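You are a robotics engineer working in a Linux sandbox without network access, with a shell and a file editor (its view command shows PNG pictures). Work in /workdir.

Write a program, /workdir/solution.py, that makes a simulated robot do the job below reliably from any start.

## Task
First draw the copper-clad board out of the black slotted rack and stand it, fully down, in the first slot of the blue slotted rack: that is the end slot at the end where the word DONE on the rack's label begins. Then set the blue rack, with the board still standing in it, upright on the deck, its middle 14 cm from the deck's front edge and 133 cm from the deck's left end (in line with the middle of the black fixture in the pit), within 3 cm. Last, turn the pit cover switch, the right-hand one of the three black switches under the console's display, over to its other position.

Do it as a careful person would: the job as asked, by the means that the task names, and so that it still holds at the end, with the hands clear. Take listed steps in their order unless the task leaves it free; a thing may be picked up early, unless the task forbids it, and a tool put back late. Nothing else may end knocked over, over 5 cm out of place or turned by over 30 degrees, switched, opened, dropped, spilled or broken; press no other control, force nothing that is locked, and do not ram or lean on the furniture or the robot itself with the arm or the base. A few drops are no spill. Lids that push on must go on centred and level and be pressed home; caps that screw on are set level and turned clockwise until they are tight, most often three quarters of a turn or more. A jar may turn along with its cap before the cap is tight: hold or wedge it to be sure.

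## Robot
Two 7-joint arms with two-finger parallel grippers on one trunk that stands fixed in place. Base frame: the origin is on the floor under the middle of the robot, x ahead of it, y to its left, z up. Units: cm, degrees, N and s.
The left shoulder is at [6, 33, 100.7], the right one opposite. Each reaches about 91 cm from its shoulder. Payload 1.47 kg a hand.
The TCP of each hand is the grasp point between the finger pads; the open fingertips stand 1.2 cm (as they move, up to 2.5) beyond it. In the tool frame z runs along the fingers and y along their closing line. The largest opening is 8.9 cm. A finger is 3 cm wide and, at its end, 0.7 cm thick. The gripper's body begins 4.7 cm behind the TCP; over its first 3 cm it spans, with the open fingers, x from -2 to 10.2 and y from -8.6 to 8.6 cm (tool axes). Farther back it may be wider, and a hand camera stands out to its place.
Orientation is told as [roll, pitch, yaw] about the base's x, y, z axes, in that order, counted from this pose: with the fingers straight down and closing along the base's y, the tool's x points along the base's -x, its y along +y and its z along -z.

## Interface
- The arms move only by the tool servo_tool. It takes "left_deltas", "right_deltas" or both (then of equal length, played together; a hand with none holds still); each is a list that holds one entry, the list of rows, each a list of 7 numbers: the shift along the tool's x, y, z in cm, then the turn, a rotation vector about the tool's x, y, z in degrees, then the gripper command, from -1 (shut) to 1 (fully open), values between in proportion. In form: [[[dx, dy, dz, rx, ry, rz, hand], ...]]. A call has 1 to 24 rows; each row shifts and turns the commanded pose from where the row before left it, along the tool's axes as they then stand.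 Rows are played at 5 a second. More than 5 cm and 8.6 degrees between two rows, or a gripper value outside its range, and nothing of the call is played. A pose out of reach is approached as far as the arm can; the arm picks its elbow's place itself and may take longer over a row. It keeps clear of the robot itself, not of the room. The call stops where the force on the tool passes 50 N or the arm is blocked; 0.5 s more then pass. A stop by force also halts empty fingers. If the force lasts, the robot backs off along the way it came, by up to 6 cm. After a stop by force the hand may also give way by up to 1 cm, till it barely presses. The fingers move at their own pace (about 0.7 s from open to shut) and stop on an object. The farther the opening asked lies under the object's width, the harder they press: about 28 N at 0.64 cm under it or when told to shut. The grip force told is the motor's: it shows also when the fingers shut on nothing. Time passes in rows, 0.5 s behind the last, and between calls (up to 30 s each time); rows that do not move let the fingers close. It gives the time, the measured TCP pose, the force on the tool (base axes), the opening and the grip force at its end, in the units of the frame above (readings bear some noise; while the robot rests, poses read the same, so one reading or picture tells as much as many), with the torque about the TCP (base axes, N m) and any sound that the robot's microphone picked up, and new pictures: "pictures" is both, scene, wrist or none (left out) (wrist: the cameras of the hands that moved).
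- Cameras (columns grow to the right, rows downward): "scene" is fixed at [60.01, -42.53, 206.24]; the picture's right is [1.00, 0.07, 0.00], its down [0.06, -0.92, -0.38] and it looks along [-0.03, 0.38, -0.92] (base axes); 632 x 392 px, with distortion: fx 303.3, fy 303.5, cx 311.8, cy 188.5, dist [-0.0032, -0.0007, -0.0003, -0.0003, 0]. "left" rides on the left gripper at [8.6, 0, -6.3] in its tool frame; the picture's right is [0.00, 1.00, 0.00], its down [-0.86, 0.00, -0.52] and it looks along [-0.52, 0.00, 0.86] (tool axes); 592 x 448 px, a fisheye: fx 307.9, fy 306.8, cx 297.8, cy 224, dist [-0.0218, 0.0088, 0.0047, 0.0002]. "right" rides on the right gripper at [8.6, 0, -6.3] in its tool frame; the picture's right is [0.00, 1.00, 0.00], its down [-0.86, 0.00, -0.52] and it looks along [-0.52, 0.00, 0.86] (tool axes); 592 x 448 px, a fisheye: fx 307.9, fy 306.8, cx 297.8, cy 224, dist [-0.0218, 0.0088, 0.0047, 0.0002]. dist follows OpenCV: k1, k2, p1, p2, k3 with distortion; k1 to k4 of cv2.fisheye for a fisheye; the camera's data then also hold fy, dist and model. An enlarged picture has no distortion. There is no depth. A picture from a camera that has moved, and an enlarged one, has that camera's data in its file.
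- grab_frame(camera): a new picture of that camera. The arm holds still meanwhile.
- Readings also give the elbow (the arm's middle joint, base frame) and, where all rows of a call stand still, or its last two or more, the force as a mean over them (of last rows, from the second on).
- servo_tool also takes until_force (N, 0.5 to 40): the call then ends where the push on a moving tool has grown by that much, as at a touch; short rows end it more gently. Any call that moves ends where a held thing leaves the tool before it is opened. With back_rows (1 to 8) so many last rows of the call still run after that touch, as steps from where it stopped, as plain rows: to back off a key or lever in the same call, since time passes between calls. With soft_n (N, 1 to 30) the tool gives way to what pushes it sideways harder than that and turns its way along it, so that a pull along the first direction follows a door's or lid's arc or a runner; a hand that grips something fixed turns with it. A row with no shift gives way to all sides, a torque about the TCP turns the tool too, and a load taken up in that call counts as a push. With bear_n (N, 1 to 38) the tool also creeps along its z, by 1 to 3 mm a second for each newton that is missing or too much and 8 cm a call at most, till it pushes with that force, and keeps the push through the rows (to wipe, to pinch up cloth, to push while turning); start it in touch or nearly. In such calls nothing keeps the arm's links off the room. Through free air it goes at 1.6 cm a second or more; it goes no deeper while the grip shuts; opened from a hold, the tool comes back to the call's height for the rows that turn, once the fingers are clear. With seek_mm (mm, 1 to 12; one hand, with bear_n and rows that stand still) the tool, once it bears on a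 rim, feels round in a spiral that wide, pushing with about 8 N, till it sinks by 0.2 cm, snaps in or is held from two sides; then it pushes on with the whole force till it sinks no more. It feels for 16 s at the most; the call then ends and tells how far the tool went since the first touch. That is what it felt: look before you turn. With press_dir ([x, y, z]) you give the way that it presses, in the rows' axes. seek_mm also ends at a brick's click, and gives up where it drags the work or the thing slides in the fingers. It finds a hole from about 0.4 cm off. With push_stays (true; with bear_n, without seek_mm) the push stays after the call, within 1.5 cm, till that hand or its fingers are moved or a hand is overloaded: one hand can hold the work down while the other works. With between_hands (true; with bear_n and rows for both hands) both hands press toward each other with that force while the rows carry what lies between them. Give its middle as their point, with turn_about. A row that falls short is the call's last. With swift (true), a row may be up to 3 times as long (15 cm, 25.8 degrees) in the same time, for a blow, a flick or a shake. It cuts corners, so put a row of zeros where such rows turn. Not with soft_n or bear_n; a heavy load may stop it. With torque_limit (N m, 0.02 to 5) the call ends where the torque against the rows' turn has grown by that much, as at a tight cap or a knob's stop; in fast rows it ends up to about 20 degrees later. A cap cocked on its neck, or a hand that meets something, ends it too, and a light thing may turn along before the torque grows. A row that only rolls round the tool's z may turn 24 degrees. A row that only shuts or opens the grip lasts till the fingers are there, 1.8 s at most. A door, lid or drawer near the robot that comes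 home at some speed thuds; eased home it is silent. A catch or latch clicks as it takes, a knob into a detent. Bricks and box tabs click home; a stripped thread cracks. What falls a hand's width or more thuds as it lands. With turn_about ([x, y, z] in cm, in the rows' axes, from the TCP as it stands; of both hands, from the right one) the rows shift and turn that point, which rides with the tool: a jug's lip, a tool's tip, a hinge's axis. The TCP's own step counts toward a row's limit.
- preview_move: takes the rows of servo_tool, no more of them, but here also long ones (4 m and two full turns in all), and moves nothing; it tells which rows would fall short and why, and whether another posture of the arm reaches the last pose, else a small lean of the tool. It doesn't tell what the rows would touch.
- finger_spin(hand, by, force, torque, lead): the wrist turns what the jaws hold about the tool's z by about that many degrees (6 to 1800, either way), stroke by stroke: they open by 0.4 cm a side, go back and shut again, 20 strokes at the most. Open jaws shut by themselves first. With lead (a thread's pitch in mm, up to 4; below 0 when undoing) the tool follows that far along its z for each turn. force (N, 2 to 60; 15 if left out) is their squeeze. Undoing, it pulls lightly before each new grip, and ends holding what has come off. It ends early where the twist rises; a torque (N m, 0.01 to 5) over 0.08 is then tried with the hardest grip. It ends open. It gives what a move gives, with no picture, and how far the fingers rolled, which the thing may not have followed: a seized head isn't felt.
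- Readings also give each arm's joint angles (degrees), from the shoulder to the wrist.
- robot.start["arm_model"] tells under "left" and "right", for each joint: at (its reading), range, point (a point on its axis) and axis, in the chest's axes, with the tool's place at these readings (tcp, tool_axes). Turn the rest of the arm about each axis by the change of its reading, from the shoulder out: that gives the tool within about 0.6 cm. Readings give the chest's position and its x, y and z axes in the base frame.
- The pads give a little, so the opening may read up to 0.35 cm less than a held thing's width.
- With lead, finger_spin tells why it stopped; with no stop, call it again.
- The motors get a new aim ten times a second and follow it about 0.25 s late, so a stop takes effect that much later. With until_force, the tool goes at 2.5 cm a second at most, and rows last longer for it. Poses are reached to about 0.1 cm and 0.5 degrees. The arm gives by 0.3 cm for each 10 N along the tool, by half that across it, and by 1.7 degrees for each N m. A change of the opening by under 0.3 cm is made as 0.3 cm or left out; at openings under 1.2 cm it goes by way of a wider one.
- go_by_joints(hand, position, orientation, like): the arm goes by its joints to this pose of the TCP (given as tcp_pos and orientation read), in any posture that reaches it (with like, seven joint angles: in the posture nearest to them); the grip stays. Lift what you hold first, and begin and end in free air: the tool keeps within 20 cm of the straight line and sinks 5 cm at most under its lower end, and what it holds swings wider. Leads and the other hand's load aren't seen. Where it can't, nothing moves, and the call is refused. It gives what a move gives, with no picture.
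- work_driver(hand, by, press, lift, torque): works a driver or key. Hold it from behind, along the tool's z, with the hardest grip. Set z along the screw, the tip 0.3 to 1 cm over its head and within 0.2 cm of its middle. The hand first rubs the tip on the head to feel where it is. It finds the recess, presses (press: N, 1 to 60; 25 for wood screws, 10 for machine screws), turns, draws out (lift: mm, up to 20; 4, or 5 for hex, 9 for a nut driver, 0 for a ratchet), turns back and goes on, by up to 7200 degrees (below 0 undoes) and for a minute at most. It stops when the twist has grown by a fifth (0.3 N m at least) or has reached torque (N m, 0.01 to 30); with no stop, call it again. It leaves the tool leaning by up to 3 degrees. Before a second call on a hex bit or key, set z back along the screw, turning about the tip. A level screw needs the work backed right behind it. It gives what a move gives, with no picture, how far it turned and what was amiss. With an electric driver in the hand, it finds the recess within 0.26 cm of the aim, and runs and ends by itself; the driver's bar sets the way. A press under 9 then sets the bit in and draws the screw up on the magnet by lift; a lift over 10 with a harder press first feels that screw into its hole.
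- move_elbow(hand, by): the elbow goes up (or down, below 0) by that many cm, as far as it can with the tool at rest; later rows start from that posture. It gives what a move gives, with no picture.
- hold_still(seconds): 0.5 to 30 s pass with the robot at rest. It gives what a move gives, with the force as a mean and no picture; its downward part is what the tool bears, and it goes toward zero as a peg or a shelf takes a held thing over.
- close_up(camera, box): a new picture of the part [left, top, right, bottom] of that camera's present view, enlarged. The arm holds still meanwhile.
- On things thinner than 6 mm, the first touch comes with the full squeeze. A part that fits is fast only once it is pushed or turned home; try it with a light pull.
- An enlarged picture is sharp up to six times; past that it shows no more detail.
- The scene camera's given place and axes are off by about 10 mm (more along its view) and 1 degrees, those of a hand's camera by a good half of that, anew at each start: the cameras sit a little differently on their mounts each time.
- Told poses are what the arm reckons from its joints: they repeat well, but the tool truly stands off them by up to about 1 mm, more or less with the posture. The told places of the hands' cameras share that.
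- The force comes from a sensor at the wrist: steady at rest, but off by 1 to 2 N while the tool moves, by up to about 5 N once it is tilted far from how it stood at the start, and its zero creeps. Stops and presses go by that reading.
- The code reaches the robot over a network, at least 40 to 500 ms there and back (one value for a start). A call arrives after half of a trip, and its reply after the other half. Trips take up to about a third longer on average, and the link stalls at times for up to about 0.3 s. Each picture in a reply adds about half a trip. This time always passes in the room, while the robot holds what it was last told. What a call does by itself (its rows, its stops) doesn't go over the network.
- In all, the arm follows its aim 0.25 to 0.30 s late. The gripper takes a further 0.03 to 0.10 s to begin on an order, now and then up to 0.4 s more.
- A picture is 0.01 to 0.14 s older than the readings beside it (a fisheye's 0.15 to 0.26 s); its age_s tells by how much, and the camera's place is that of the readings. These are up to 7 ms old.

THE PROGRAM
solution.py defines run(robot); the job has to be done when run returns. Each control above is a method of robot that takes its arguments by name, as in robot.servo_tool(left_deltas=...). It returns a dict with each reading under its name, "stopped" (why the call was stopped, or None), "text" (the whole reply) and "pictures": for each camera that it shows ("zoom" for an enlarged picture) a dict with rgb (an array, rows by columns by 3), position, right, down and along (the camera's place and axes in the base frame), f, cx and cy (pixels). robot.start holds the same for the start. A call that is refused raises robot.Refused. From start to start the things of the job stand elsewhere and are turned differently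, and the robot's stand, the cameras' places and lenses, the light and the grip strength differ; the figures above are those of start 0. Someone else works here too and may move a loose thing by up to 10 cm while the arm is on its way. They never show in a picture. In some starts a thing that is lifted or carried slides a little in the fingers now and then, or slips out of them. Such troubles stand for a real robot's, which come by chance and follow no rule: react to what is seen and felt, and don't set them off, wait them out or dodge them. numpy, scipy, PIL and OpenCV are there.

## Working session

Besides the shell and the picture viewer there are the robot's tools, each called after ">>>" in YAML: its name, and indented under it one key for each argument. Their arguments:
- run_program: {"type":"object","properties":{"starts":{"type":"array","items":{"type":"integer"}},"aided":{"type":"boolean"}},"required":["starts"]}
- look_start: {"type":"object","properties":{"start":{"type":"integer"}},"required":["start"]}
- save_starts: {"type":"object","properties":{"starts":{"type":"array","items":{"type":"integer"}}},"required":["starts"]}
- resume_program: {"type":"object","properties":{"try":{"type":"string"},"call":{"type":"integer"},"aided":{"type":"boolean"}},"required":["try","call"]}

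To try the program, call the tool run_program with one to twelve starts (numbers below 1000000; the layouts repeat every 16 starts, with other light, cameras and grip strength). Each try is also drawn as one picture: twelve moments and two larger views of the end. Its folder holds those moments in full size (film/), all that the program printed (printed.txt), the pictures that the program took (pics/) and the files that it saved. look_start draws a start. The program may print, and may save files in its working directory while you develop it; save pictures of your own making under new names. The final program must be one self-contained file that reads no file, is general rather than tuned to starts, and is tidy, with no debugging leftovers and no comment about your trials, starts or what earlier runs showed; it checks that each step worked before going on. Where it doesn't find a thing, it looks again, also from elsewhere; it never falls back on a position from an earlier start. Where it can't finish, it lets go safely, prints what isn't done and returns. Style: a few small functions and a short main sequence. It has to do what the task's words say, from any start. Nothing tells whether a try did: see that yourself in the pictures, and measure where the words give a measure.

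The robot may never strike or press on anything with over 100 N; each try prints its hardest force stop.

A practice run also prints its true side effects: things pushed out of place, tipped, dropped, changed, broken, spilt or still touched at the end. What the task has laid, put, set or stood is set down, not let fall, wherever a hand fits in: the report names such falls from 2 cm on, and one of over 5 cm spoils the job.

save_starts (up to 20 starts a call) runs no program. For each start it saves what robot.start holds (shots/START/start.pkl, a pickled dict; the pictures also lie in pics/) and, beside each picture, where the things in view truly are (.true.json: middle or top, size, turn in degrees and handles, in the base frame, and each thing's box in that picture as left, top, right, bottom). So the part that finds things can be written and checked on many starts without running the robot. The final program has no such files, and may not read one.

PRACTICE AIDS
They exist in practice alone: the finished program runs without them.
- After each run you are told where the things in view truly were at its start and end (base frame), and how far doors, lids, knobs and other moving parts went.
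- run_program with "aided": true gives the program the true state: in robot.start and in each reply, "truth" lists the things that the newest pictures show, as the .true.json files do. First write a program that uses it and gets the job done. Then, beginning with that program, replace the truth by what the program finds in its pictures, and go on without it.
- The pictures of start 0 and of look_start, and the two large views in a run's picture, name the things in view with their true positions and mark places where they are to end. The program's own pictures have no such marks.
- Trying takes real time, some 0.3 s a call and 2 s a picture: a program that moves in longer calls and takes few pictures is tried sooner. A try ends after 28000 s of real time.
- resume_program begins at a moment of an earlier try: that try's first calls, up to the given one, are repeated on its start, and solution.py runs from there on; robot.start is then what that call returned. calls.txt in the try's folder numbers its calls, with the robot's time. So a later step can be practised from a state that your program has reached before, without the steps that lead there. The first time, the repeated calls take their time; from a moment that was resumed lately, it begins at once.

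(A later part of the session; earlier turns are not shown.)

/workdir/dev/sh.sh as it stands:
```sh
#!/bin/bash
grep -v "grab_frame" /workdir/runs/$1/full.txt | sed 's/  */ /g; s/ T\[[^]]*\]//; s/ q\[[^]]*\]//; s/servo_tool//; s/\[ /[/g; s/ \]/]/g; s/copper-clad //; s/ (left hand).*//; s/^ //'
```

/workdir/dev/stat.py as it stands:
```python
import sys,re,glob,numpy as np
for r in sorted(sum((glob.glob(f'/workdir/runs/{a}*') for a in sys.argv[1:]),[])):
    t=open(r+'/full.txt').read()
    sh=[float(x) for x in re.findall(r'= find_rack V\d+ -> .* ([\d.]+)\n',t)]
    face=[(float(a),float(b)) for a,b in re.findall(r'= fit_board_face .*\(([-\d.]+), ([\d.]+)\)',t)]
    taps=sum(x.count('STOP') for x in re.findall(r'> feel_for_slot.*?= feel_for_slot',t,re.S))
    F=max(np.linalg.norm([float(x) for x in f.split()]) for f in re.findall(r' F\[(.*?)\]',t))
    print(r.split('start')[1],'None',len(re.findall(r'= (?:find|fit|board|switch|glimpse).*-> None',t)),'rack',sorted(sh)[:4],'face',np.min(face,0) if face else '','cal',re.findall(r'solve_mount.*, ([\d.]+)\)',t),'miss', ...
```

>>> run_program:
  starts: [304,305,306,307,309,311,314,315]
  aided: true

```text
start 304: the program ran to its end; ended at 250 s after 114 calls; force stops 0; side effects: none; picture: runs/014_start304/film.png
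truly, at the start (base frame, cm): copper-clad board middle [65.0, 23.6, 93.7], turned -90.0 degrees; first slot of the done rack top [60.5, 0.2, 86.7], turned -90.0 degrees; done rack middle [60.5, -7.3, 89.0], turned -90.0 degrees; front deck top [55.0, -30.0, 86.0], turned -90.0 degrees; first cover switch middle [90.7, 5.0, 105.0], turned to 0.0 degrees (shut 0.0, open 60.0)
truly, at the end (base frame, cm): copper-clad board middle [60.7, -15.1, 93.7], turned 90.0 degrees; first slot of the done rack top [60.4, 0.1, 86.7], turned -90.0 degrees; done rack middle [60.4, -7.4, 89.0], turned -90.0 degrees; front deck top [55.0, -30.0, 86.0], turned -90.0 degrees; first cover switch middle [90.7, 5.0, 105.0], turned to 0.0 degrees (shut 0.0, open 60.0); waiting rack middle [65.0, 16.0, 89.0], turned -90.0 degrees; first pattern switch middle [90.7, 25.0, 105.0], turned to 0.0 degrees (shut 0.0, open 60.0); first vacuum switch middle [90.7, 15.0, 105.0], turned to 0.0 degrees (shut 0.0, open 60.0); first stop button middle [90.0, 4.5, 95.2], slid to 0.0 (shut 0.0, open 0.5); first mains switch middle [90.7, 25.0, 95.2], turned to 90.0 degrees (shut 0.0, open 90.0); first start button middle [91.2, 17.0, 95.2], slid to -0.0 (shut 0.0, open 0.4); first reset button middle [91.2, 11.0, 95.2], slid to -0.0 (shut 0.0, open 0.4)
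truly, parts that move: first cover switch turns from 0 (shut) to 60 (open) degrees: 0 at the start, 0 to 0 on the way, 0 at the end; first filter cupboard latch turns from 0 (shut) to 90 (open) degrees: 0 at the start, 0 to 0 on the way, 0 at the end; first supply cupboard latch turns from 0 (shut) to 90 (open) degrees: 0 at the start, 0 to 0 on the way, 0 at the end; first stop button slides from 0 (shut) to 5 (open) mm: 0 at the start, 0 to 0 on the way, 0 at the end; first vacuum switch turns from 0 (shut) to 60 (open) degrees: 0 at the start, 0 to 0 on the way, 0 at the end; first reset button slides from 0 (shut) to 4 (open) mm: -0 at the start, -0 to -0 on the way, -0 at the end; first start button slides from 0 (shut) to 4 (open) mm: -0 at the start, -0 to -0 on the way, -0 at the end; first pattern switch turns from 0 (shut) to 60 (open) degrees: 0 at the start, 0 to 0 on the way, 0 at the end
MODE rev
Not done: place the blue rack, turn the pit cover switch (the blue rack did not get to its place).
{'n': 114, 'solve_mount': 2, 'take_board': 1, 'line_up': 1, 'draw_up': 1, 'carry_rack': 8, 'read_switch': None} 31

start 305: the program ran to its end; ended at 233 s after 125 calls; force stops 0; side effects: none; picture: runs/014_start305/film.png
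truly, at the start (base frame, cm): copper-clad board middle [60.0, 23.6, 93.7], turned -90.0 degrees; first slot of the done rack top [56.2, -3.9, 86.7], turned -90.0 degrees; done rack middle [56.2, -11.4, 89.0], turned -90.0 degrees; front deck top [50.0, -30.0, 86.0], turned -90.0 degrees; first cover switch middle [85.7, 5.0, 105.0], turned to 0.0 degrees (shut 0.0, open 60.0); first supply cupboard latch middle [39.3, -5.0, 79.1], turned to 0.0 degrees (shut 0.0, open 90.0)
truly, at the end (base frame, cm): copper-clad board middle [50.3, -25.6, 93.7], turned 90.0 degrees; first slot of the done rack top [50.3, -25.4, 86.7], turned -90.0 degrees; done rack middle [50.3, -32.9, 89.0], turned -90.0 degrees; front deck top [50.0, -30.0, 86.0], turned -90.0 degrees; first cover switch middle [85.7, 5.0, 105.0], turned to 60.0 degrees (shut 0.0, open 60.0); first stop button middle [85.0, 4.5, 95.2], slid to 0.0 (shut 0.0, open 0.5); first vacuum switch middle [85.7, 15.0, 105.0], turned to 0.0 degrees (shut 0.0, open 60.0); first reset button middle [86.2, 11.0, 95.2], slid to -0.0 (shut 0.0, open 0.4); first start button middle [86.2, 17.0, 95.2], slid to -0.0 (shut 0.0, open 0.4); waiting rack middle [60.0, 16.0, 89.0], turned -90.0 degrees; first pattern switch middle [85.7, 25.0, 105.0], turned to 0.0 degrees (shut 0.0, open 60.0); first mains switch middle [85.7, 25.0, 95.2], turned to 90.0 degrees (shut 0.0, open 90.0); first pit shutter middle [77.0, -29.6, 85.7], slid to 19.98 (shut 20.0, open 0.0); first hood door middle [90.0, -32.6, 105.5], turned to 0.0 degrees (shut 0.0, open 110.0)
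truly, parts that move: first cover switch turns from 0 (shut) to 60 (open) degrees: 0 at the start, 0 to 60 on the way, 60 at the end; first supply cupboard latch turns from 0 (shut) to 90 (open) degrees: 0 at the start, 0 to 0 on the way, 0 at the end; first filter cupboard latch turns from 0 (shut) to 90 (open) degrees: 0 at the start, 0 to 0 on the way, 0 at the end; first stop button slides from 0 (shut) to 5 (open) mm: 0 at the start, 0 to 0 on the way, 0 at the end; first vacuum switch turns from 0 (shut) to 60 (open) degrees: 0 at the start, 0 to 0 on the way, 0 at the end; first reset button slides from 0 (shut) to 4 (open) mm: -0 at the start, -0 to -0 on the way, -0 at the end; first start button slides from 0 (shut) to 4 (open) mm: -0 at the start, -0 to -0 on the way, -0 at the end; first chuck fixture slides from 0 (shut) to 323 (open) mm: 0 at the start, 0 to 0 on the way, 0 at the end
MODE slip
The board is not in the hand; looking for it.
The job is done.
{'n': 125, 'solve_mount': 2, 'take_board': 2, 'line_up': 1, 'draw_up': 1, 'carry_rack': 1, 'read_switch': 2} 41

start 306: the program ran to its end; ended at 234 s after 120 calls; force stops 0; side effects: none; picture: runs/014_start306/film.png
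truly, at the start (base frame, cm): copper-clad board middle [60.0, 23.6, 93.7], turned -90.0 degrees; first slot of the done rack top [57.6, -2.7, 86.7], turned -90.0 degrees; done rack middle [57.6, -10.2, 89.0], turned -90.0 degrees; front deck top [50.0, -30.0, 86.0], turned -90.0 degrees; first cover switch middle [85.7, 5.0, 105.0], turned to 0.0 degrees (shut 0.0, open 60.0); first supply cupboard latch middle [39.3, -5.0, 79.1], turned to 0.0 degrees (shut 0.0, open 90.0); waiting rack middle [60.0, 16.0, 89.0], turned -90.0 degrees
truly, at the end (base frame, cm): copper-clad board middle [50.6, -25.2, 93.7], turned 91.0 degrees; first slot of the done rack top [50.5, -25.0, 86.7], turned -89.0 degrees; done rack middle [50.6, -32.5, 89.0], turned -89.0 degrees; front deck top [50.0, -30.0, 86.0], turned -90.0 degrees; first cover switch middle [85.7, 5.0, 105.0], turned to 60.0 degrees (shut 0.0, open 60.0); first stop button middle [85.0, 4.5, 95.2], slid to 0.0 (shut 0.0, open 0.5); first vacuum switch middle [85.7, 15.0, 105.0], turned to 0.0 degrees (shut 0.0, open 60.0); first reset button middle [86.2, 11.0, 95.2], slid to -0.0 (shut 0.0, open 0.4); first start button middle [86.2, 17.0, 95.2], slid to -0.0 (shut 0.0, open 0.4); waiting rack middle [60.0, 15.9, 89.0], turned -90.0 degrees; first pattern switch middle [85.7, 25.0, 105.0], turned to 0.0 degrees (shut 0.0, open 60.0); first mains switch middle [85.7, 25.0, 95.2], turned to 90.0 degrees (shut 0.0, open 90.0); first pit shutter middle [77.0, -29.6, 85.7], slid to 19.98 (shut 20.0, open 0.0); first hood door middle [90.0, -32.6, 105.5], turned to 0.0 degrees (shut 0.0, open 110.0); first chuck fixture middle [77.2, -33.3, 77.8], slid to 0.0 (shut 0.0, open 32.3)
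truly, parts that move: first cover switch turns from 0 (shut) to 60 (open) degrees: 0 at the start, 0 to 60 on the way, 60 at the end; first supply cupboard latch turns from 0 (shut) to 90 (open) degrees: 0 at the start, 0 to 0 on the way, 0 at the end; first filter cupboard latch turns from 0 (shut) to 90 (open) degrees: 0 at the start, 0 to 0 on the way, 0 at the end; first stop button slides from 0 (shut) to 5 (open) mm: 0 at the start, 0 to 0 on the way, 0 at the end; first vacuum switch turns from 0 (shut) to 60 (open) degrees: 0 at the start, 0 to 0 on the way, 0 at the end; first reset button slides from 0 (shut) to 4 (open) mm: -0 at the start, -0 to -0 on the way, -0 at the end; first start button slides from 0 (shut) to 4 (open) mm: -0 at the start, -0 to -0 on the way, -0 at the end; first pattern switch turns from 0 (shut) to 60 (open) degrees: 0 at the start, 0 to 0 on the way, 0 at the end
MODE move1
The job is done.
{'n': 120, 'solve_mount': 2, 'take_board': 1, 'line_up': 1, 'draw_up': 1, 'carry_rack': 2, 'read_switch': 2} 37

start 307: the program ran to its end; ended at 140 s after 60 calls; force stops 0; side effects: none; picture: runs/014_start307/film.png
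truly, at the start (base frame, cm): copper-clad board middle [60.0, 23.6, 93.7], turned -90.0 degrees; first slot of the done rack top [58.4, 1.2, 86.7], turned -90.0 degrees; done rack middle [58.4, -6.3, 89.0], turned -90.0 degrees; front deck top [50.0, -30.0, 86.0], turned -90.0 degrees; first cover switch middle [85.7, 5.0, 105.0], turned to 0.0 degrees (shut 0.0, open 60.0); waiting rack middle [60.0, 16.0, 89.0], turned -90.0 degrees
truly, at the end (base frame, cm): copper-clad board middle [59.9, 23.6, 93.7], turned -90.0 degrees; first slot of the done rack top [58.4, 1.2, 86.7], turned -90.0 degrees; done rack middle [58.4, -6.3, 89.0], turned -90.0 degrees; front deck top [50.0, -30.0, 86.0], turned -90.0 degrees; first cover switch middle [85.7, 5.0, 105.0], turned to 0.0 degrees (shut 0.0, open 60.0); waiting rack middle [60.0, 16.0, 89.0], turned -90.0 degrees; first pattern switch middle [85.7, 25.0, 105.0], turned to 0.0 degrees (shut 0.0, open 60.0); first vacuum switch middle [85.7, 15.0, 105.0], turned to 0.0 degrees (shut 0.0, open 60.0); first mains switch middle [85.7, 25.0, 95.2], turned to 90.0 degrees (shut 0.0, open 90.0); first start button middle [86.2, 17.0, 95.2], slid to -0.0 (shut 0.0, open 0.4); first reset button middle [86.2, 11.0, 95.2], slid to -0.0 (shut 0.0, open 0.4); first hood door middle [90.0, -32.6, 105.5], turned to 0.0 degrees (shut 0.0, open 110.0); first stop button middle [85.0, 4.5, 95.2], slid to 0.0 (shut 0.0, open 0.5); first chuck fixture middle [77.2, -33.3, 77.8], slid to 0.0 (shut 0.0, open 32.3)
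truly, parts that move: first cover switch turns from 0 (shut) to 60 (open) degrees: 0 at the start, 0 to 0 on the way, 0 at the end; first filter cupboard latch turns from 0 (shut) to 90 (open) degrees: 0 at the start, 0 to 0 on the way, 0 at the end; first vacuum switch turns from 0 (shut) to 60 (open) degrees: 0 at the start, 0 to 0 on the way, 0 at the end; first stop button slides from 0 (shut) to 5 (open) mm: 0 at the start, 0 to 0 on the way, 0 at the end; first supply cupboard latch turns from 0 (shut) to 90 (open) degrees: 0 at the start, 0 to 0 on the way, 0 at the end; first reset button slides from 0 (shut) to 4 (open) mm: -0 at the start, -0 to -0 on the way, -0 at the end; first start button slides from 0 (shut) to 4 (open) mm: -0 at the start, -0 to -0 on the way, -0 at the end; first pattern switch turns from 0 (shut) to 60 (open) degrees: 0 at the start, 0 to 0 on the way, 0 at the end
MODE putback
Not done: stand the board in the blue rack, place the blue rack, turn the pit cover switch (forced).
{'n': 60, 'solve_mount': 2, 'take_board': 1, 'line_up': 1, 'draw_up': 1, 'carry_rack': None, 'read_switch': None} 20

start 309: the program ran to its end; ended at 276 s after 123 calls; force stops 0; side effects: none; picture: runs/014_start309/film.png
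truly, at the start (base frame, cm): copper-clad board middle [55.0, 23.6, 93.7], turned -90.0 degrees; first slot of the done rack top [53.4, 1.1, 86.7], turned -90.0 degrees; done rack middle [53.4, -6.4, 89.0], turned -90.0 degrees; front deck top [45.0, -30.0, 86.0], turned -90.0 degrees; first cover switch middle [80.7, 5.0, 105.0], turned to 0.0 degrees (shut 0.0, open 60.0); waiting rack middle [55.0, 16.0, 89.0], turned -90.0 degrees
truly, at the end (base frame, cm): copper-clad board middle [45.1, -25.7, 93.7], turned 90.0 degrees; first slot of the done rack top [45.1, -25.6, 86.7], turned -90.0 degrees; done rack middle [45.1, -33.1, 89.0], turned -90.0 degrees; front deck top [45.0, -30.0, 86.0], turned -90.0 degrees; first cover switch middle [80.7, 5.0, 105.0], turned to 60.0 degrees (shut 0.0, open 60.0); first stop button middle [80.0, 4.5, 95.2], slid to 0.0 (shut 0.0, open 0.5); first vacuum switch middle [80.7, 15.0, 105.0], turned to 0.0 degrees (shut 0.0, open 60.0); first reset button middle [81.2, 11.0, 95.2], slid to -0.0 (shut 0.0, open 0.4); first start button middle [81.2, 17.0, 95.2], slid to -0.0 (shut 0.0, open 0.4); waiting rack middle [55.0, 16.0, 89.0], turned -90.0 degrees; first pattern switch middle [80.7, 25.0, 105.0], turned to 0.0 degrees (shut 0.0, open 60.0); first mains switch middle [80.7, 25.0, 95.2], turned to 90.0 degrees (shut 0.0, open 90.0); first pit shutter middle [72.0, -29.6, 85.7], slid to 19.98 (shut 20.0, open 0.0); first hood door middle [85.0, -32.6, 105.5], turned to 0.0 degrees (shut 0.0, open 110.0)
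truly, parts that move: first cover switch turns from 0 (shut) to 60 (open) degrees: 0 at the start, 0 to 60 on the way, 60 at the end; first filter cupboard latch turns from 0 (shut) to 90 (open) degrees: 0 at the start, 0 to 0 on the way, 0 at the end; first vacuum switch turns from 0 (shut) to 60 (open) degrees: 0 at the start, 0 to 0 on the way, 0 at the end; first pattern switch turns from 0 (shut) to 60 (open) degrees: 0 at the start, 0 to 0 on the way, 0 at the end; first stop button slides from 0 (shut) to 5 (open) mm: 0 at the start, 0 to 0 on the way, 0 at the end; first supply cupboard latch turns from 0 (shut) to 90 (open) degrees: 0 at the start, 0 to 0 on the way, 0 at the end; first reset button slides from 0 (shut) to 4 (open) mm: -0 at the start, -0 to -0 on the way, -0 at the end; first start button slides from 0 (shut) to 4 (open) mm: -0 at the start, -0 to -0 on the way, -0 at the end
MODE move3
The job is done.
{'n': 123, 'solve_mount': 2, 'take_board': 1, 'line_up': 1, 'draw_up': 1, 'carry_rack': 3, 'read_switch': 2} 36

start 311: the program ran to its end; ended at 261 s after 135 calls; force stops 0; side effects: rack in was pushed out of place; picture: runs/014_start311/film.png
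truly, at the start (base frame, cm): copper-clad board middle [60.0, 28.6, 93.7], turned -90.0 degrees; first slot of the done rack top [57.8, 6.1, 86.7], turned -90.0 degrees; done rack middle [57.8, -1.4, 89.0], turned -90.0 degrees; front deck top [50.0, -25.0, 86.0], turned -90.0 degrees; first cover switch middle [85.7, 10.0, 105.0], turned to 0.0 degrees (shut 0.0, open 60.0)
truly, at the end (base frame, cm): copper-clad board middle [50.8, -20.2, 93.7], turned -90.0 degrees; first slot of the done rack top [50.8, -20.3, 86.7], turned -90.0 degrees; done rack middle [50.8, -27.8, 89.0], turned -90.0 degrees; front deck top [50.0, -25.0, 86.0], turned -90.0 degrees; first cover switch middle [85.7, 10.0, 105.0], turned to 60.0 degrees (shut 0.0, open 60.0); first stop button middle [85.0, 9.5, 95.2], slid to 0.0 (shut 0.0, open 0.5); first vacuum switch middle [85.7, 20.0, 105.0], turned to 0.0 degrees (shut 0.0, open 60.0); first reset button middle [86.2, 16.0, 95.2], slid to -0.0 (shut 0.0, open 0.4); first start button middle [86.2, 22.0, 95.2], slid to -0.0 (shut 0.0, open 0.4); first pattern switch middle [85.7, 30.0, 105.0], turned to 0.0 degrees (shut 0.0, open 60.0); first mains switch middle [85.7, 30.0, 95.2], turned to 90.0 degrees (shut 0.0, open 90.0); waiting rack middle [60.1, 26.9, 89.0], turned -90.0 degrees; first pit shutter middle [77.0, -24.6, 85.7], slid to 19.98 (shut 20.0, open 0.0); first hood door middle [90.1, -27.6, 105.5], turned to 0.0 degrees (shut 0.0, open 110.0); first chuck fixture middle [77.2, -28.3, 77.8], slid to 0.0 (shut 0.0, open 32.3)
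truly, parts that move: first cover switch turns from 0 (shut) to 60 (open) degrees: 0 at the start, 0 to 60 on the way, 60 at the end; first filter cupboard latch turns from 0 (shut) to 90 (open) degrees: 0 at the start, 0 to 0 on the way, 0 at the end; first supply cupboard latch turns from 0 (shut) to 90 (open) degrees: 0 at the start, 0 to 0 on the way, 0 at the end; first stop button slides from 0 (shut) to 5 (open) mm: 0 at the start, 0 to 0 on the way, 0 at the end; first vacuum switch turns from 0 (shut) to 60 (open) degrees: 0 at the start, 0 to 0 on the way, 0 at the end; first reset button slides from 0 (shut) to 4 (open) mm: -0 at the start, -0 to -0 on the way, -0 at the end; first start button slides from 0 (shut) to 4 (open) mm: -0 at the start, -0 to -0 on the way, -0 at the end; first pattern switch turns from 0 (shut) to 60 (open) degrees: 0 at the start, 0 to 0 on the way, 0 at the end
MODE black
The board is not in the hand; looking for it.
The job is done.
{'n': 135, 'solve_mount': 2, 'take_board': 2, 'line_up': 1, 'draw_up': 1, 'carry_rack': 1, 'read_switch': 2} 41

start 314: the program ran to its end; ended at 263 s after 118 calls; force stops 0; side effects: none; picture: runs/014_start314/film.png
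truly, at the start (base frame, cm): copper-clad board middle [60.0, 18.6, 93.7], turned -90.0 degrees; first slot of the done rack top [55.7, -12.2, 86.7], turned -90.0 degrees; done rack middle [55.7, -19.7, 89.0], turned -90.0 degrees; front deck top [50.0, -35.0, 86.0], turned -90.0 degrees; first cover switch middle [85.7, 0.0, 105.0], turned to 0.0 degrees (shut 0.0, open 60.0); first supply cupboard latch middle [39.3, -10.0, 79.1], turned to 0.0 degrees (shut 0.0, open 90.0)
truly, at the end (base frame, cm): copper-clad board middle [50.5, -30.8, 93.7], turned 90.0 degrees; first slot of the done rack top [50.5, -30.6, 86.7], turned -90.0 degrees; done rack middle [50.5, -38.1, 89.0], turned -90.0 degrees; front deck top [50.0, -35.0, 86.0], turned -90.0 degrees; first cover switch middle [85.7, 0.0, 105.0], turned to 59.8 degrees (shut 0.0, open 60.0); first stop button middle [85.0, -0.5, 95.2], slid to 0.0 (shut 0.0, open 0.5); first vacuum switch middle [85.7, 10.0, 105.0], turned to 0.0 degrees (shut 0.0, open 60.0); first reset button middle [86.2, 6.0, 95.2], slid to -0.0 (shut 0.0, open 0.4); first start button middle [86.2, 12.0, 95.2], slid to -0.0 (shut 0.0, open 0.4); waiting rack middle [60.0, 11.0, 89.0], turned -90.0 degrees; first pattern switch middle [85.7, 20.0, 105.0], turned to 0.0 degrees (shut 0.0, open 60.0); first mains switch middle [85.7, 20.0, 95.2], turned to 90.0 degrees (shut 0.0, open 90.0); first pit shutter middle [77.0, -34.6, 85.7], slid to 19.98 (shut 20.0, open 0.0); first hood door middle [90.1, -37.6, 105.5], turned to 0.0 degrees (shut 0.0, open 110.0); first chuck fixture middle [77.2, -38.3, 77.8], slid to 0.0 (shut 0.0, open 32.3)
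truly, parts that move: first cover switch turns from 0 (shut) to 60 (open) degrees: 0 at the start, 0 to 59.8 on the way, 59.8 at the end; first supply cupboard latch turns from 0 (shut) to 90 (open) degrees: 0 at the start, 0 to 0 on the way, 0 at the end; first filter cupboard latch turns from 0 (shut) to 90 (open) degrees: 0 at the start, 0 to 0 on the way, 0 at the end; first stop button slides from 0 (shut) to 5 (open) mm: 0 at the start, 0 to 0 on the way, 0 at the end; first vacuum switch turns from 0 (shut) to 60 (open) degrees: 0 at the start, 0 to 0 on the way, 0 at the end; first reset button slides from 0 (shut) to 4 (open) mm: -0 at the start, -0 to -0 on the way, -0 at the end; first hood door turns from 0 (shut) to 110 (open) degrees: 0 at the start, 0 to 0 on the way, 0 at the end; first chuck fixture slides from 0 (shut) to 323 (open) mm: 0 at the start, 0 to 0 on the way, 0 at the end
MODE move2
The job is done.
{'n': 118, 'solve_mount': 2, 'take_board': 1, 'line_up': 1, 'draw_up': 1, 'carry_rack': 2, 'read_switch': 2} 37

start 315: the program ran to its end; ended at 484 s after 357 calls; force stops 0; side effects: none; picture: runs/014_start315/film.png
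truly, at the start (base frame, cm): copper-clad board middle [55.0, 18.6, 93.7], turned -90.0 degrees; first slot of the done rack top [52.7, -12.1, 86.7], turned -90.0 degrees; done rack middle [52.7, -19.6, 89.0], turned -90.0 degrees; front deck top [45.0, -35.0, 86.0], turned -90.0 degrees; first cover switch middle [80.7, 0.0, 105.0], turned to 0.0 degrees (shut 0.0, open 60.0); waiting rack middle [55.0, 11.0, 89.0], turned -90.0 degrees
truly, at the end (base frame, cm): copper-clad board middle [54.9, 18.5, 95.3], turned 0.0 degrees; first slot of the done rack top [52.7, -12.1, 86.7], turned -90.0 degrees; done rack middle [52.7, -19.6, 89.0], turned -90.0 degrees; front deck top [45.0, -35.0, 86.0], turned -90.0 degrees; first cover switch middle [80.7, 0.0, 105.0], turned to 0.0 degrees (shut 0.0, open 60.0); waiting rack middle [55.0, 11.0, 89.0], turned -90.0 degrees; first pattern switch middle [80.7, 20.0, 105.0], turned to 0.0 degrees (shut 0.0, open 60.0); first vacuum switch middle [80.7, 10.0, 105.0], turned to 0.0 degrees (shut 0.0, open 60.0); first mains switch middle [80.7, 20.0, 95.2], turned to 90.0 degrees (shut 0.0, open 90.0); first start button middle [81.2, 12.0, 95.2], slid to -0.0 (shut 0.0, open 0.4); first pit shutter middle [72.0, -54.6, 85.7], slid to 0.0 (shut 20.0, open 0.0); first hood door middle [85.1, -37.6, 105.5], turned to 0.0 degrees (shut 0.0, open 110.0); first reset button middle [81.2, 6.0, 95.2], slid to -0.0 (shut 0.0, open 0.4); first stop button middle [80.0, -0.5, 95.2], slid to 0.0 (shut 0.0, open 0.5); first chuck fixture middle [72.2, -38.3, 77.8], slid to 0.0 (shut 0.0, open 32.3); top right drawer middle [45.7, 38.7, 71.5], slid to 0.0 (shut 0.0, open 38.0)
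truly, parts that move: first cover switch turns from 0 (shut) to 60 (open) degrees: 0 at the start, 0 to 0 on the way, 0 at the end; first filter cupboard latch turns from 0 (shut) to 90 (open) degrees: 0 at the start, 0 to 0 on the way, 0 at the end; first pattern switch turns from 0 (shut) to 60 (open) degrees: 0 at the start, 0 to 0 on the way, 0 at the end; first vacuum switch turns from 0 (shut) to 60 (open) degrees: 0 at the start, 0 to 0 on the way, 0 at the end; first supply cupboard latch turns from 0 (shut) to 90 (open) degrees: 0 at the start, 0 to 0 on the way, 0 at the end; first stop button slides from 0 (shut) to 5 (open) mm: 0 at the start, 0 to 0 on the way, 0 at the end; first reset button slides from 0 (shut) to 4 (open) mm: -0 at the start, -0 to -0 on the way, -0 at the end; first start button slides from 0 (shut) to 4 (open) mm: -0 at the start, -0 to -0 on the way, -0 at the end
MODE rev
Not done: stand the board in the blue rack, place the blue rack, turn the pit cover switch (the board does not go into the slot).
{'n': 357, 'solve_mount': 2, 'take_board': 1, 'line_up': 4, 'draw_up': 4, 'carry_rack': None, 'read_switch': None} 33
```

```bash
cd /workdir && dev/sh.sh 014_start315 | grep -v "^> \|= sight_board\| right t" | sed -n '/solve_mount/p; /= take_board/,$p' | cut -c1-130 | sed 's/stopped in row//' > /tmp/l.txt; head -75 /tmp/l.txt; echo ...; grep -A1 STOP /tmp/l.txt | grep -v "^--" | head -50 | cut -c1-90; echo ...; tail -22 /tmp/l.txt; grep -m3 "STOP" runs/014_start315/full.txt | cut -c1-200
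```

```text
= solve_mount -> (P[-0.14 -0.4 1.06 -0.04 0.21 -0.56], P[52.79 -19.54 85.85 0. 0. 0.63], 0.288) 
= solve_mount -> (P[0.27 0.6 -1.21 0.03 0.15 0.07], P[52.61 -19.58 86.1 0. 0. -0.01], 0.267) 
= take_board -> None 
#40  left t=86.9 [54.99 18.42 105.16] [-0.3 24.8 -179.4] F[0.1 -0.1 -1.5] w0.12 
TRUE board [55.1 18.4 101.3 4.5 0.]
= fit_board_face V16 -> P[55.06 18.44 101.52 0.27 -0. 0.73] (0.221, 0.953)
= draw_up -> None 
#43  left t=94.5 [54.34 6.37 105.09] [-0.3 24.8 -179.9] F[0.1 -0.3 -1.6] w0.12 2.5
TRUE board [54.4 6.4 101.2 4.5 0.]
#44  left t=99.9 [53.63 -5.67 104.97] [-0.3 24.8 -179.9] F[0. -0.4 -1.4] w0.12 2.5
TRUE board [53.7 -5.6 101.1 4.5 0.]
#45  left t=105.4 [52.92 -17.63 104.74] [-0.6 25.1 179.5] F[-0.1 -0.1 -1.3] w0.12 2.5
TRUE board [53. -17.6 100.9 4.55 0.]
#46  left t=108.8 [52.44 -23.94 104.37] [-0.4 24.8 179.8] F[-0.4 -0.5 -1.3] w0.12 2.5 left hand out of reach, approached as far as
TRUE board [52.5 -23.9 100.5 4.5 0.]
= fit_board_edge V17 -> P[52.51 -23.88 100.73 0.36 -0.01 0.45] (0.955, [0.03 0.48])
= find_rack V17 -> P[52.69 -19.59 85.85 0. 0. 0.47] 0.880
= fit_board_face V18 -> P[52.51 -23.88 100.66 0.36 0.19 0.45] (0.276, 0.953)
= line_up -> P[52.69 -19.59 85.85 0. 0. 0.47] 
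#50  left t=115.0 [52.4 -24.33 104.09] [-0.2 25.1 179.5] F[-0.1 -0.1 -1.1] w0.12 2.5 left hand out of reach, approached as far as 
TRUE board [52.5 -24.3 100.2 4.5 0.]
#51  left t=115.9 [52.3 -24.49 103.92] [-0.2 25.1 179.4] F[0.1 -0.2 -1.2] w0.12 left hand out of reach, approached as far as the a
TRUE board [52.4 -24.5 100.1 4.5 0.]
#52  left t=116.8 [52.26 -24.58 103.78] [-0.2 25.1 179.4] F[-0.1 -0.1 -1.1] w0.12 left hand out of reach, approached as far as the
TRUE board [52.4 -24.6 99.9 4.5 0.]
#53  left t=117.6 [52.17 -24.66 103.73] [-0.2 25.1 179.4] F[-0.2 -0.2 -1.6] w0.12 left hand out of reach, approached as far as the
TRUE board [52.3 -24.6 99.9 4.5 0.]
#54  left t=118.5 [52.13 -24.74 103.67] [-0.2 25.2 179.4] F[-0.4 0. -1.2] w0.12 left hand out of reach, approached as far as the a
TRUE board [52.2 -24.7 99.8 4.5 0.]
#55  left t=119.3 [52.09 -24.8 103.63] [-0.1 25.1 179.4] F[-0.1 -0.3 -1.2] w0.12 left hand out of reach, approached as far as the 
TRUE board [52.2 -24.8 99.8 4.5 0.]
#56  left t=120.1 [52.04 -24.87 103.56] [-0.1 25.2 179.4] F[-0.1 -0.3 -1.3] w0.12 left hand out of reach, approached as far as the
TRUE board [52.2 -24.9 99.7 4.5 0.]
#57  left t=122.6 [52. -24.84 102.76] [-0.2 24.8 179.3] F[-0.2 -0.1 -0.8] w0.12 2.5 STOP  9
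TRUE board [52.1 -24.8 98.9 4.5 0.]
#58  left t=124.1 [52.04 -24.87 103.41] [-0.1 25.2 179.5] F[-0.2 0. -1.2] w0.12 
TRUE board [52.2 -24.9 99.6 4.5 0.]
#59  left t=125.0 [52.03 -25.02 103.35] [-0.1 25.2 179.4] F[-0.1 -0.3 -1.4] w0.12 left hand out of reach, approached as far as the
TRUE board [52.2 -25. 99.5 4.5 0.]
#60  left t=125.8 [52.05 -25.01 103.3] [-0.1 25.2 179.4] F[-0.3 -0.1 -1.5] w0.12 left hand out of reach, approached as far as the 
TRUE board [52.2 -25. 99.4 4.5 0.]
#61  left t=126.6 [52. -25.1 103.25] [-0.1 25.2 179.4] F[-0.2 -0.1 -1.3] w0.12 left hand out of reach, approached as far as the ar
TRUE board [52.1 -25.1 99.4 4.5 0.]
#62  left t=127.5 [51.92 -25.17 103.19] [-0.1 25.2 179.4] F[-0.7 -0.4 -1.7] w0.12 left hand out of reach, approached as far as the
TRUE board [52. -25.2 99.3 4.5 0.]
#63  left t=128.3 [51.93 -25.23 103.12] [0.3 24.9 179.6] F[-0.2 -0.2 -1.1] w0.12 left hand out of reach, approached as far as the 
#64  left t=129.1 [51.94 -25.23 103.08] [0.3 24.9 179.6] F[-0.2 -0.1 -1.2] w0.12 left hand out of reach, approached as far as the 
TRUE board [52. -25.2 99.2 4.5 0.]
#65  left t=131.0 [51.9 -25.21 102.76] [0.3 24.8 179.6] F[0. -0.3 0.2] w0.12 2.5 STOP  7
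TRUE board [52. -25.2 98.9 4.5 0.]
#66  left t=132.7 [51.9 -25.21 103.34] [0.4 24.9 179.6] F[-0.4 -0.1 -1.1] w0.12 
TRUE board [52. -25.2 99.5 4.5 0.]
#67  left t=133.5 [51.91 -25.2 103.31] [0.4 24.9 179.6] F[-0.4 -0.2 -1.2] w0.12 left hand out of reach, approached as far as the a
TRUE board [52. -25.2 99.4 4.5 0.]
#68  left t=134.3 [51.92 -25.18 103.26] [0.3 24.9 179.6] F[-0.6 0. -1.2] w0.12 left hand out of reach, approached as far as the ar
#69  left t=135.6 [51.84 -25.26 103.21] [0.4 24.9 179.6] F[-0.2 -0.4 -1.6] w0.12 left hand out of reach, approached as far as the 
TRUE board [51.9 -25.3 99.3 4.5 0.]
#70  left t=136.4 [51.77 -25.32 103.15] [0.4 24.9 179.6] F[0. -0.4 -1.1] w0.12 left hand out of reach, approached as far as the ar
#71  left t=137.2 [51.85 -25.39 103.1] [0.5 25. 179.6] F[0. -0.1 -0.9] w0.12 left hand out of reach, approached as far as the arm 
TRUE board [51.9 -25.4 99.2 4.5 0.]
#72  left t=138.1 [51.79 -25.45 103.06] [0.5 25. 179.6] F[-0.4 0.1 -1.3] w0.12 left hand out of reach, approached as far as the ar
TRUE board [51.9 -25.5 99.2 4.5 0.]
#73  left t=139.6 [51.77 -25.4 102.77] [0.5 25. 179.6] F[-0.5 -0.3 0.3] w0.12 2.5 STOP  5
TRUE board [51.9 -25.4 98.9 4.5 0.]
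#74  left t=141.2 [51.83 -25.37 103.28] [0.5 25. 179.6] F[-0.5 0. -1.4] w0.12 
TRUE board [51.9 -25.4 99.4 4.5 0.]
#75  left t=142.0 [51.83 -25.37 103.28] [0.5 25. 179.6] F[-0.3 -0.1 -1.5] w0.12 left hand out of reach, approached as far as the a
#76  left t=142.8 [51.83 -25.37 103.27] [0.5 25. 179.6] F[-0.1 -0.1 -1.5] w0.12 left hand out of reach, approached as far as the a
#77  left t=143.8 [51.8 -25.37 103.2] [0.5 25. 179.6] F[-0.3 -0.2 -0.9] w0.12 left hand out of reach, approached as far as the arm
TRUE board [51.9 -25.4 99.3 4.5 0.]
#78  left t=144.7 [51.8 -25.46 103.15] [0.5 25.1 179.6] F[-0.5 0.1 -1.4] w0.12 left hand out of reach, approached as far as the ar
TRUE board [51.9 -25.5 99.3 4.5 0.]
#79  left t=145.5 [51.83 -25.44 103.14] [0.6 25.1 179.6] F[0. -0.4 -1.4] w0.12 left hand out of reach, approached as far as the ar
#80  left t=146.3 [51.81 -25.44 103.12] [0.5 25. 179.6] F[-0.2 -0.3 -1.5] w0.12 left hand out of reach, approached as far as the a
#81  left t=148.0 [51.8 -25.51 102.76] [0.6 25. 179.5] F[-0.8 0. 0.5] w0.12 2.5 STOP  5
...
#57  left t=122.6 [52. -24.84 102.76] [-0.2 24.8 179.3] F[-0.2 -0.1 -0.8] w0.12 2.5 STOP  
TRUE board [52.1 -24.8 98.9 4.5 0.]
#65  left t=131.0 [51.9 -25.21 102.76] [0.3 24.8 179.6] F[0. -0.3 0.2] w0.12 2.5 STOP  7
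TRUE board [52. -25.2 98.9 4.5 0.]
#73  left t=139.6 [51.77 -25.4 102.77] [0.5 25. 179.6] F[-0.5 -0.3 0.3] w0.12 2.5 STOP  5
TRUE board [51.9 -25.4 98.9 4.5 0.]
#81  left t=148.0 [51.8 -25.51 102.76] [0.6 25. 179.5] F[-0.8 0. 0.5] w0.12 2.5 STOP  5
TRUE board [51.9 -25.5 98.9 4.5 0.]
#89  left t=156.6 [51.89 -25.52 102.77] [0.6 25. 179.5] F[-0.5 -0.2 0.3] w0.12 2.5 STOP  6
TRUE board [52. -25.6 98.9 4.5 0.]
#97  left t=164.9 [51.78 -25.57 102.75] [0.6 25. 179.5] F[-0.6 0. 0.2] w0.12 2.5 STOP  6
TRUE board [51.9 -25.6 98.9 4.45 0.]
#105  left t=173.3 [51.86 -25.64 102.74] [1.1 25. 179.7] F[0.2 0.2 1.] w0.12 2.5 STOP  6
TRUE board [52. -25.7 98.9 4.45 0.]
#113  left t=181.7 [51.79 -25.7 102.74] [0.9 25. 179.6] F[-0.9 0.1 0.5] w0.12 2.5 STOP  6
TRUE board [51.9 -25.7 98.9 4.45 0.]
#135  left t=208.0 [51.71 -25.57 102.73] [1.3 25. 179.7] F[-0.4 -0.7 0.2] w0.12 2.5 STOP  
TRUE board [51.8 -25.6 98.9 4.45 0.]
#143  left t=216.3 [51.81 -25.69 102.75] [1.3 25. 179.7] F[-0.8 -0.3 1.] w0.12 2.5 STOP  6
TRUE board [51.9 -25.8 98.9 4.45 0.]
#151  left t=224.7 [51.84 -25.67 102.72] [1.3 24.8 179.7] F[-0.3 0. -0.4] w0.12 2.5 STOP  
TRUE board [51.9 -25.7 98.9 4.45 0.]
#159  left t=233.1 [51.86 -25.67 102.71] [1.3 24.6 179.7] F[-0.2 -0.3 0.5] w0.12 2.5 STOP 
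TRUE board [51.9 -25.7 98.9 4.45 0.]
#167  left t=241.7 [51.87 -25.63 102.71] [1.4 24.7 179.7] F[-0.1 -0.5 0.8] w0.12 2.5 STOP 
TRUE board [52. -25.7 98.9 4.45 0.]
#175  left t=250.2 [51.83 -25.72 102.71] [1.4 24.7 179.7] F[-0.6 -0.4 0.4] w0.12 2.5 STOP 
TRUE board [51.9 -25.8 98.9 4.45 0.]
#183  left t=259.1 [51.91 -25.66 102.7] [1.4 24.7 179.7] F[-0.7 -0.5 0.7] w0.12 2.5 STOP  
TRUE board [52. -25.7 98.9 4.45 0.]
#191  left t=267.6 [51.81 -25.66 102.71] [1.3 24.7 179.7] F[-0.5 -1. 0.4] w0.12 2.5 STOP  
TRUE board [51.9 -25.8 98.9 4.45 0.]
#213  left t=293.5 [51.78 -25.59 102.77] [1.3 25. 179.7] F[-0.6 0. -0.7] w0.12 2.5 STOP  1
TRUE board [51.9 -25.7 98.9 4.45 0.]
#221  left t=301.9 [51.87 -25.81 102.77] [1. 25.2 179.5] F[-0.3 0. -0.6] w0.12 2.5 STOP  4
TRUE board [52. -25.8 98.9 4.45 0.]
#229  left t=309.8 [51.83 -25.81 102.77] [1.2 25.4 179.6] F[-0.3 -0.1 -0.6] w0.12 2.5 STOP
TRUE board [51.9 -25.9 98.9 4.45 0.]
#237  left t=318.4 [51.89 -25.85 102.77] [1.5 25.1 179.8] F[-0.9 -0.4 0.] w0.12 2.5 STOP  
TRUE board [52. -25.9 98.9 4.45 0.]
#245  left t=327.4 [51.89 -25.79 102.71] [1.5 24.8 179.8] F[-0.5 -0.4 0.2] w0.12 2.5 STOP 
TRUE board [52. -25.8 98.9 4.45 0.]
#253  left t=335.8 [51.86 -25.76 102.72] [1.5 24.9 179.8] F[0.1 -0.4 0.7] w0.12 2.5 STOP  
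TRUE board [51.9 -25.8 98.9 4.4 0.]
#261  left t=344.0 [51.89 -25.78 102.75] [1.1 25.3 179.6] F[-0.1 0. 0.5] w0.12 2.5 STOP  5
TRUE board [52. -25.8 98.9 4.45 0.]
#269  left t=352.3 [51.84 -25.81 102.76] [1.1 25.4 179.6] F[-0.9 -0.3 -1.] w0.12 2.5 STOP 
TRUE board [51.9 -25.8 98.9 4.45 0.]
#288  left t=376.2 [51.78 -25.65 102.71] [1.4 25. 179.5] F[0.1 -0.8 1.] w0.12 2.5 STOP  10
TRUE board [51.9 -25.7 98.9 4.45 0.]
...
#347  left t=448.1 [53. -11.45 103.45] [1.1 25.1 179.7] F[-0.5 0. -1.3] w0.12 2.5
TRUE board [53.1 -11.5 99.6 4.45 0.]
#348  left t=453.6 [53.66 -4.24 103.46] [0.8 25.2 179.6] F[-0.5 0. -1.2] w0.12 2.5
TRUE board [53.7 -4.3 99.6 4.45 0.]
#349  left t=459.0 [54.2 2.88 103.44] [0. 25.2 179.3] F[-0.7 -0.1 -1.3] w0.12 2.5
TRUE board [54.3 2.9 99.6 4.5 0.]
#350  left t=464.4 [54.86 10.12 103.39] [0.1 25.2 179.3] F[-0.7 0.1 -1.3] w0.12 2.5
TRUE board [54.9 10.1 99.5 4.5 0.]
#351  left t=469.9 [55.49 17.33 103.41] [0. 25.2 179.3] F[-0.5 -0.4 -0.8] w0.12 2.5
TRUE board [55.6 17.3 99.6 4.5 0.]
#352  left t=471.9 [55.59 18.81 103.4] [0. 25.2 179.3] F[-0.4 0.1 -0.9] w0.12 2.5
TRUE board [55.7 18.8 99.6 4.5 0.]
#353  left t=473.1 [55. 18.44 103.06] [-0.4 25.6 -179.9] F[-0.3 -0.2 -0.8] w0.12 
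TRUE board [55.1 18.5 98.5 4.5 0.]
#354  left t=476.6 [54.99 18.48 101.59] [-0.4 25.6 -179.9] F[-0.7 -0.2 -0.9] w0.12 2.5
TRUE board [55.1 18.5 97. 4.5 0.]
= feel_for_slot -> True 
#355  left t=478.5 [55.01 18.45 101.1] [-0.3 26.1 -179.9] F[-0.5 0.1 0.4] w0.12 6 STOP  7
TRUE board [55.2 18.5 96.5 4.5 0.]
#356  left t=480.1 [55. 18.47 101.07] [-0.3 25.2 -179.5] F[-0.6 0. -0.2] w6.65 
TRUE board [54.9 18.5 95.3 4.5 0.]
#357  left t=484.5 [51.58 18.36 108.29] [-0.3 25.2 -179.5] F[-0.7 -0.1 0.2] w6.65 6
      #57 servo_tool left t=122.6 [ 52.   -24.84 102.76] [ -0.2  24.8 179.3] F[-0.2 -0.1 -0.8] T[ 0.04 -0.02  0.  ] w0.12 q[ 57  54   2  32 -23  81  59] 2.5 STOP stopped in row 9 (left hand): the forc
      #65 servo_tool left t=131.0 [ 51.9  -25.21 102.76] [  0.3  24.8 179.6] F[ 0.  -0.3  0.2] T[0.01 0.   0.02] w0.12 q[ 59  55  -4  30 -18  80  58] 2.5 STOP stopped in row 7 (left hand): the force o
      #73 servo_tool left t=139.6 [ 51.77 -25.4  102.77] [  0.5  25.  179.6] F[-0.5 -0.3  0.3] T[0.07 0.   0.  ] w0.12 q[ 60  55  -6  30 -16  80  58] 2.5 STOP stopped in row 5 (left hand): the force o
```

```bash
cd /workdir && dev/sh.sh 014_start304 | sed -n '/> place_rack/,$p' | head -14 | cut -c1-140;  grep -h "find_front_edge\|find_deck_corner" runs/014*/full.txt | sed 's/  */ /g'; python3 dev/stat.py 014
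```

```text
> place_rack
#75  right t=153.8 [54.52 -10.25 107.64] [-0.2 0.5 90.1] F[0.3 0.5 0.2] w6.67 
= find_rack V23 -> P[60.33 -5.36 86.07 0. 0. 0.06] 0.884
> carry_rack
#77  right t=157.4 [51.81 -5.01 102.44] [-0.2 0.5 90.1] F[0.5 0.3 0.2] w6.67 
#78  right t=162.6 [51.79 -4.95 92.53] [-0.2 0.8 90.1] F[0.5 1.1 0.7] w6.67 5 STOP stopped in row 23 (right hand): the force on the tool cha
TRUE board [60.7 -15. 93.7 4.6 0.]
TRUE done rack [60.5 -7.4 89. 0. -9.]
#79  right t=164.8 [51.79 -5.14 100.49] [-0.2 0.5 90.1] F[0.3 0.1 0.] w6.67 
= carry_rack -> P[60.33 -5.36 86.07 0. 0. 0.06] 
#80  right t=166.5 [54.37 -8.6 107.98] [0.2 -0.1 90.2] F[0.1 0.8 0.3] w6.67 
= find_rack V24 -> P[60.26 -7.36 86.07 0. 0. 0.32] 0.953
> carry_rack
#82  right t=170.0 [51.79 -7.16 102.72] [0.2 -0.1 90.2] F[0.3 0.6 -0.3] w6.67 
 = find_front_edge -> P[41.4 0.07 85.8 0. 0. 0.1 ] 
 = find_deck_corner V9 -> P[ 41.23 100.04 85.8 0. 0. 0.1 ] (0.018, 0.039, 0.000)
 = find_front_edge -> P[36.3 -0.06 85.92 0. 0. -0.1 ] 
 = find_deck_corner V9 -> P[ 36.48 100.26 85.92 0. 0. -0.1 ] (0.037, 0.076, 0.000)
 = find_front_edge -> P[36.4 -0. 85.83 0. 0. -0. ] 
 = find_deck_corner V9 -> P[ 36.4 100.07 85.83 0. 0. -0. ] (0.030, 0.065, 0.000)
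 = find_front_edge -> P[36.5 -0.13 85.87 0. 0. -0.2 ] 
 = find_deck_corner V9 -> P[ 36.85 100.02 85.87 0. 0. -0.2 ] (0.024, 0.054, 0.000)
 = find_front_edge -> P[31.4 -0.11 85.86 0. 0. -0.2 ] 
 = find_deck_corner V9 -> P[ 31.75 100.08 85.86 0. 0. -0.2 ] (0.033, 0.066, 0.000)
 = find_front_edge -> P[36.6 -0. 85.98 0. 0. -0. ] 
 = find_deck_corner V9 -> P[ 36.6 105.02 85.98 0. 0. -0. ] (0.023, 0.070, 0.000)
 = find_front_edge -> P[36.3 -0. 85.87 0. 0. -0. ] 
 = find_deck_corner V9 -> P[36.3 94.96 85.87 0. 0. -0. ] (0.036, 0.037, 0.000)
 = find_front_edge -> P[31.3 0.11 85.85 0. 0. 0.2 ] 
 = find_deck_corner V9 -> P[30.97 95.16 85.85 0. 0. 0.2 ] (0.022, 0.029, 0.000)
304 None 0 rack [0.785, 0.791, 0.873, 0.884] face [0.192 0.734] cal ['0.239', '0.201'] miss 1 stops 10 F2 reach 0
305 None 4 rack [0.771, 0.789, 0.909, 0.927] face [0.067 0.203] cal ['0.197', '0.319'] miss 0 stops 1 F7 reach 0
306 None 0 rack [0.768, 0.866, 0.901, 0.945] face [0.195 0.703] cal ['0.303', '0.233'] miss 0 stops 3 F7 reach 0
307 None 0 rack [0.771, 0.888, 0.942, 0.945] face [0.245 0.938] cal ['0.198', '0.220'] miss 0 stops 1 F4 reach 0
309 None 0 rack [0.758, 0.929, 0.939, 0.941] face [0.174 0.797] cal ['0.217', '0.292'] miss 0 stops 2 F7 reach 0
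311 None 4 rack [0.747, 0.771, 0.913, 0.917] face [0.067 0.109] cal ['0.274', '0.295'] miss 1 stops 2 F7 reach 0
314 None 0 rack [0.773, 0.907, 0.934, 0.935] face [0.189 0.641] cal ['0.243', '0.385'] miss 0 stops 1 F7 reach 0
315 None 0 rack [0.768, 0.777, 0.88, 0.919] face [0.221 0.938] cal ['0.288', '0.267'] miss 32 stops 33 F2 reach 205
```

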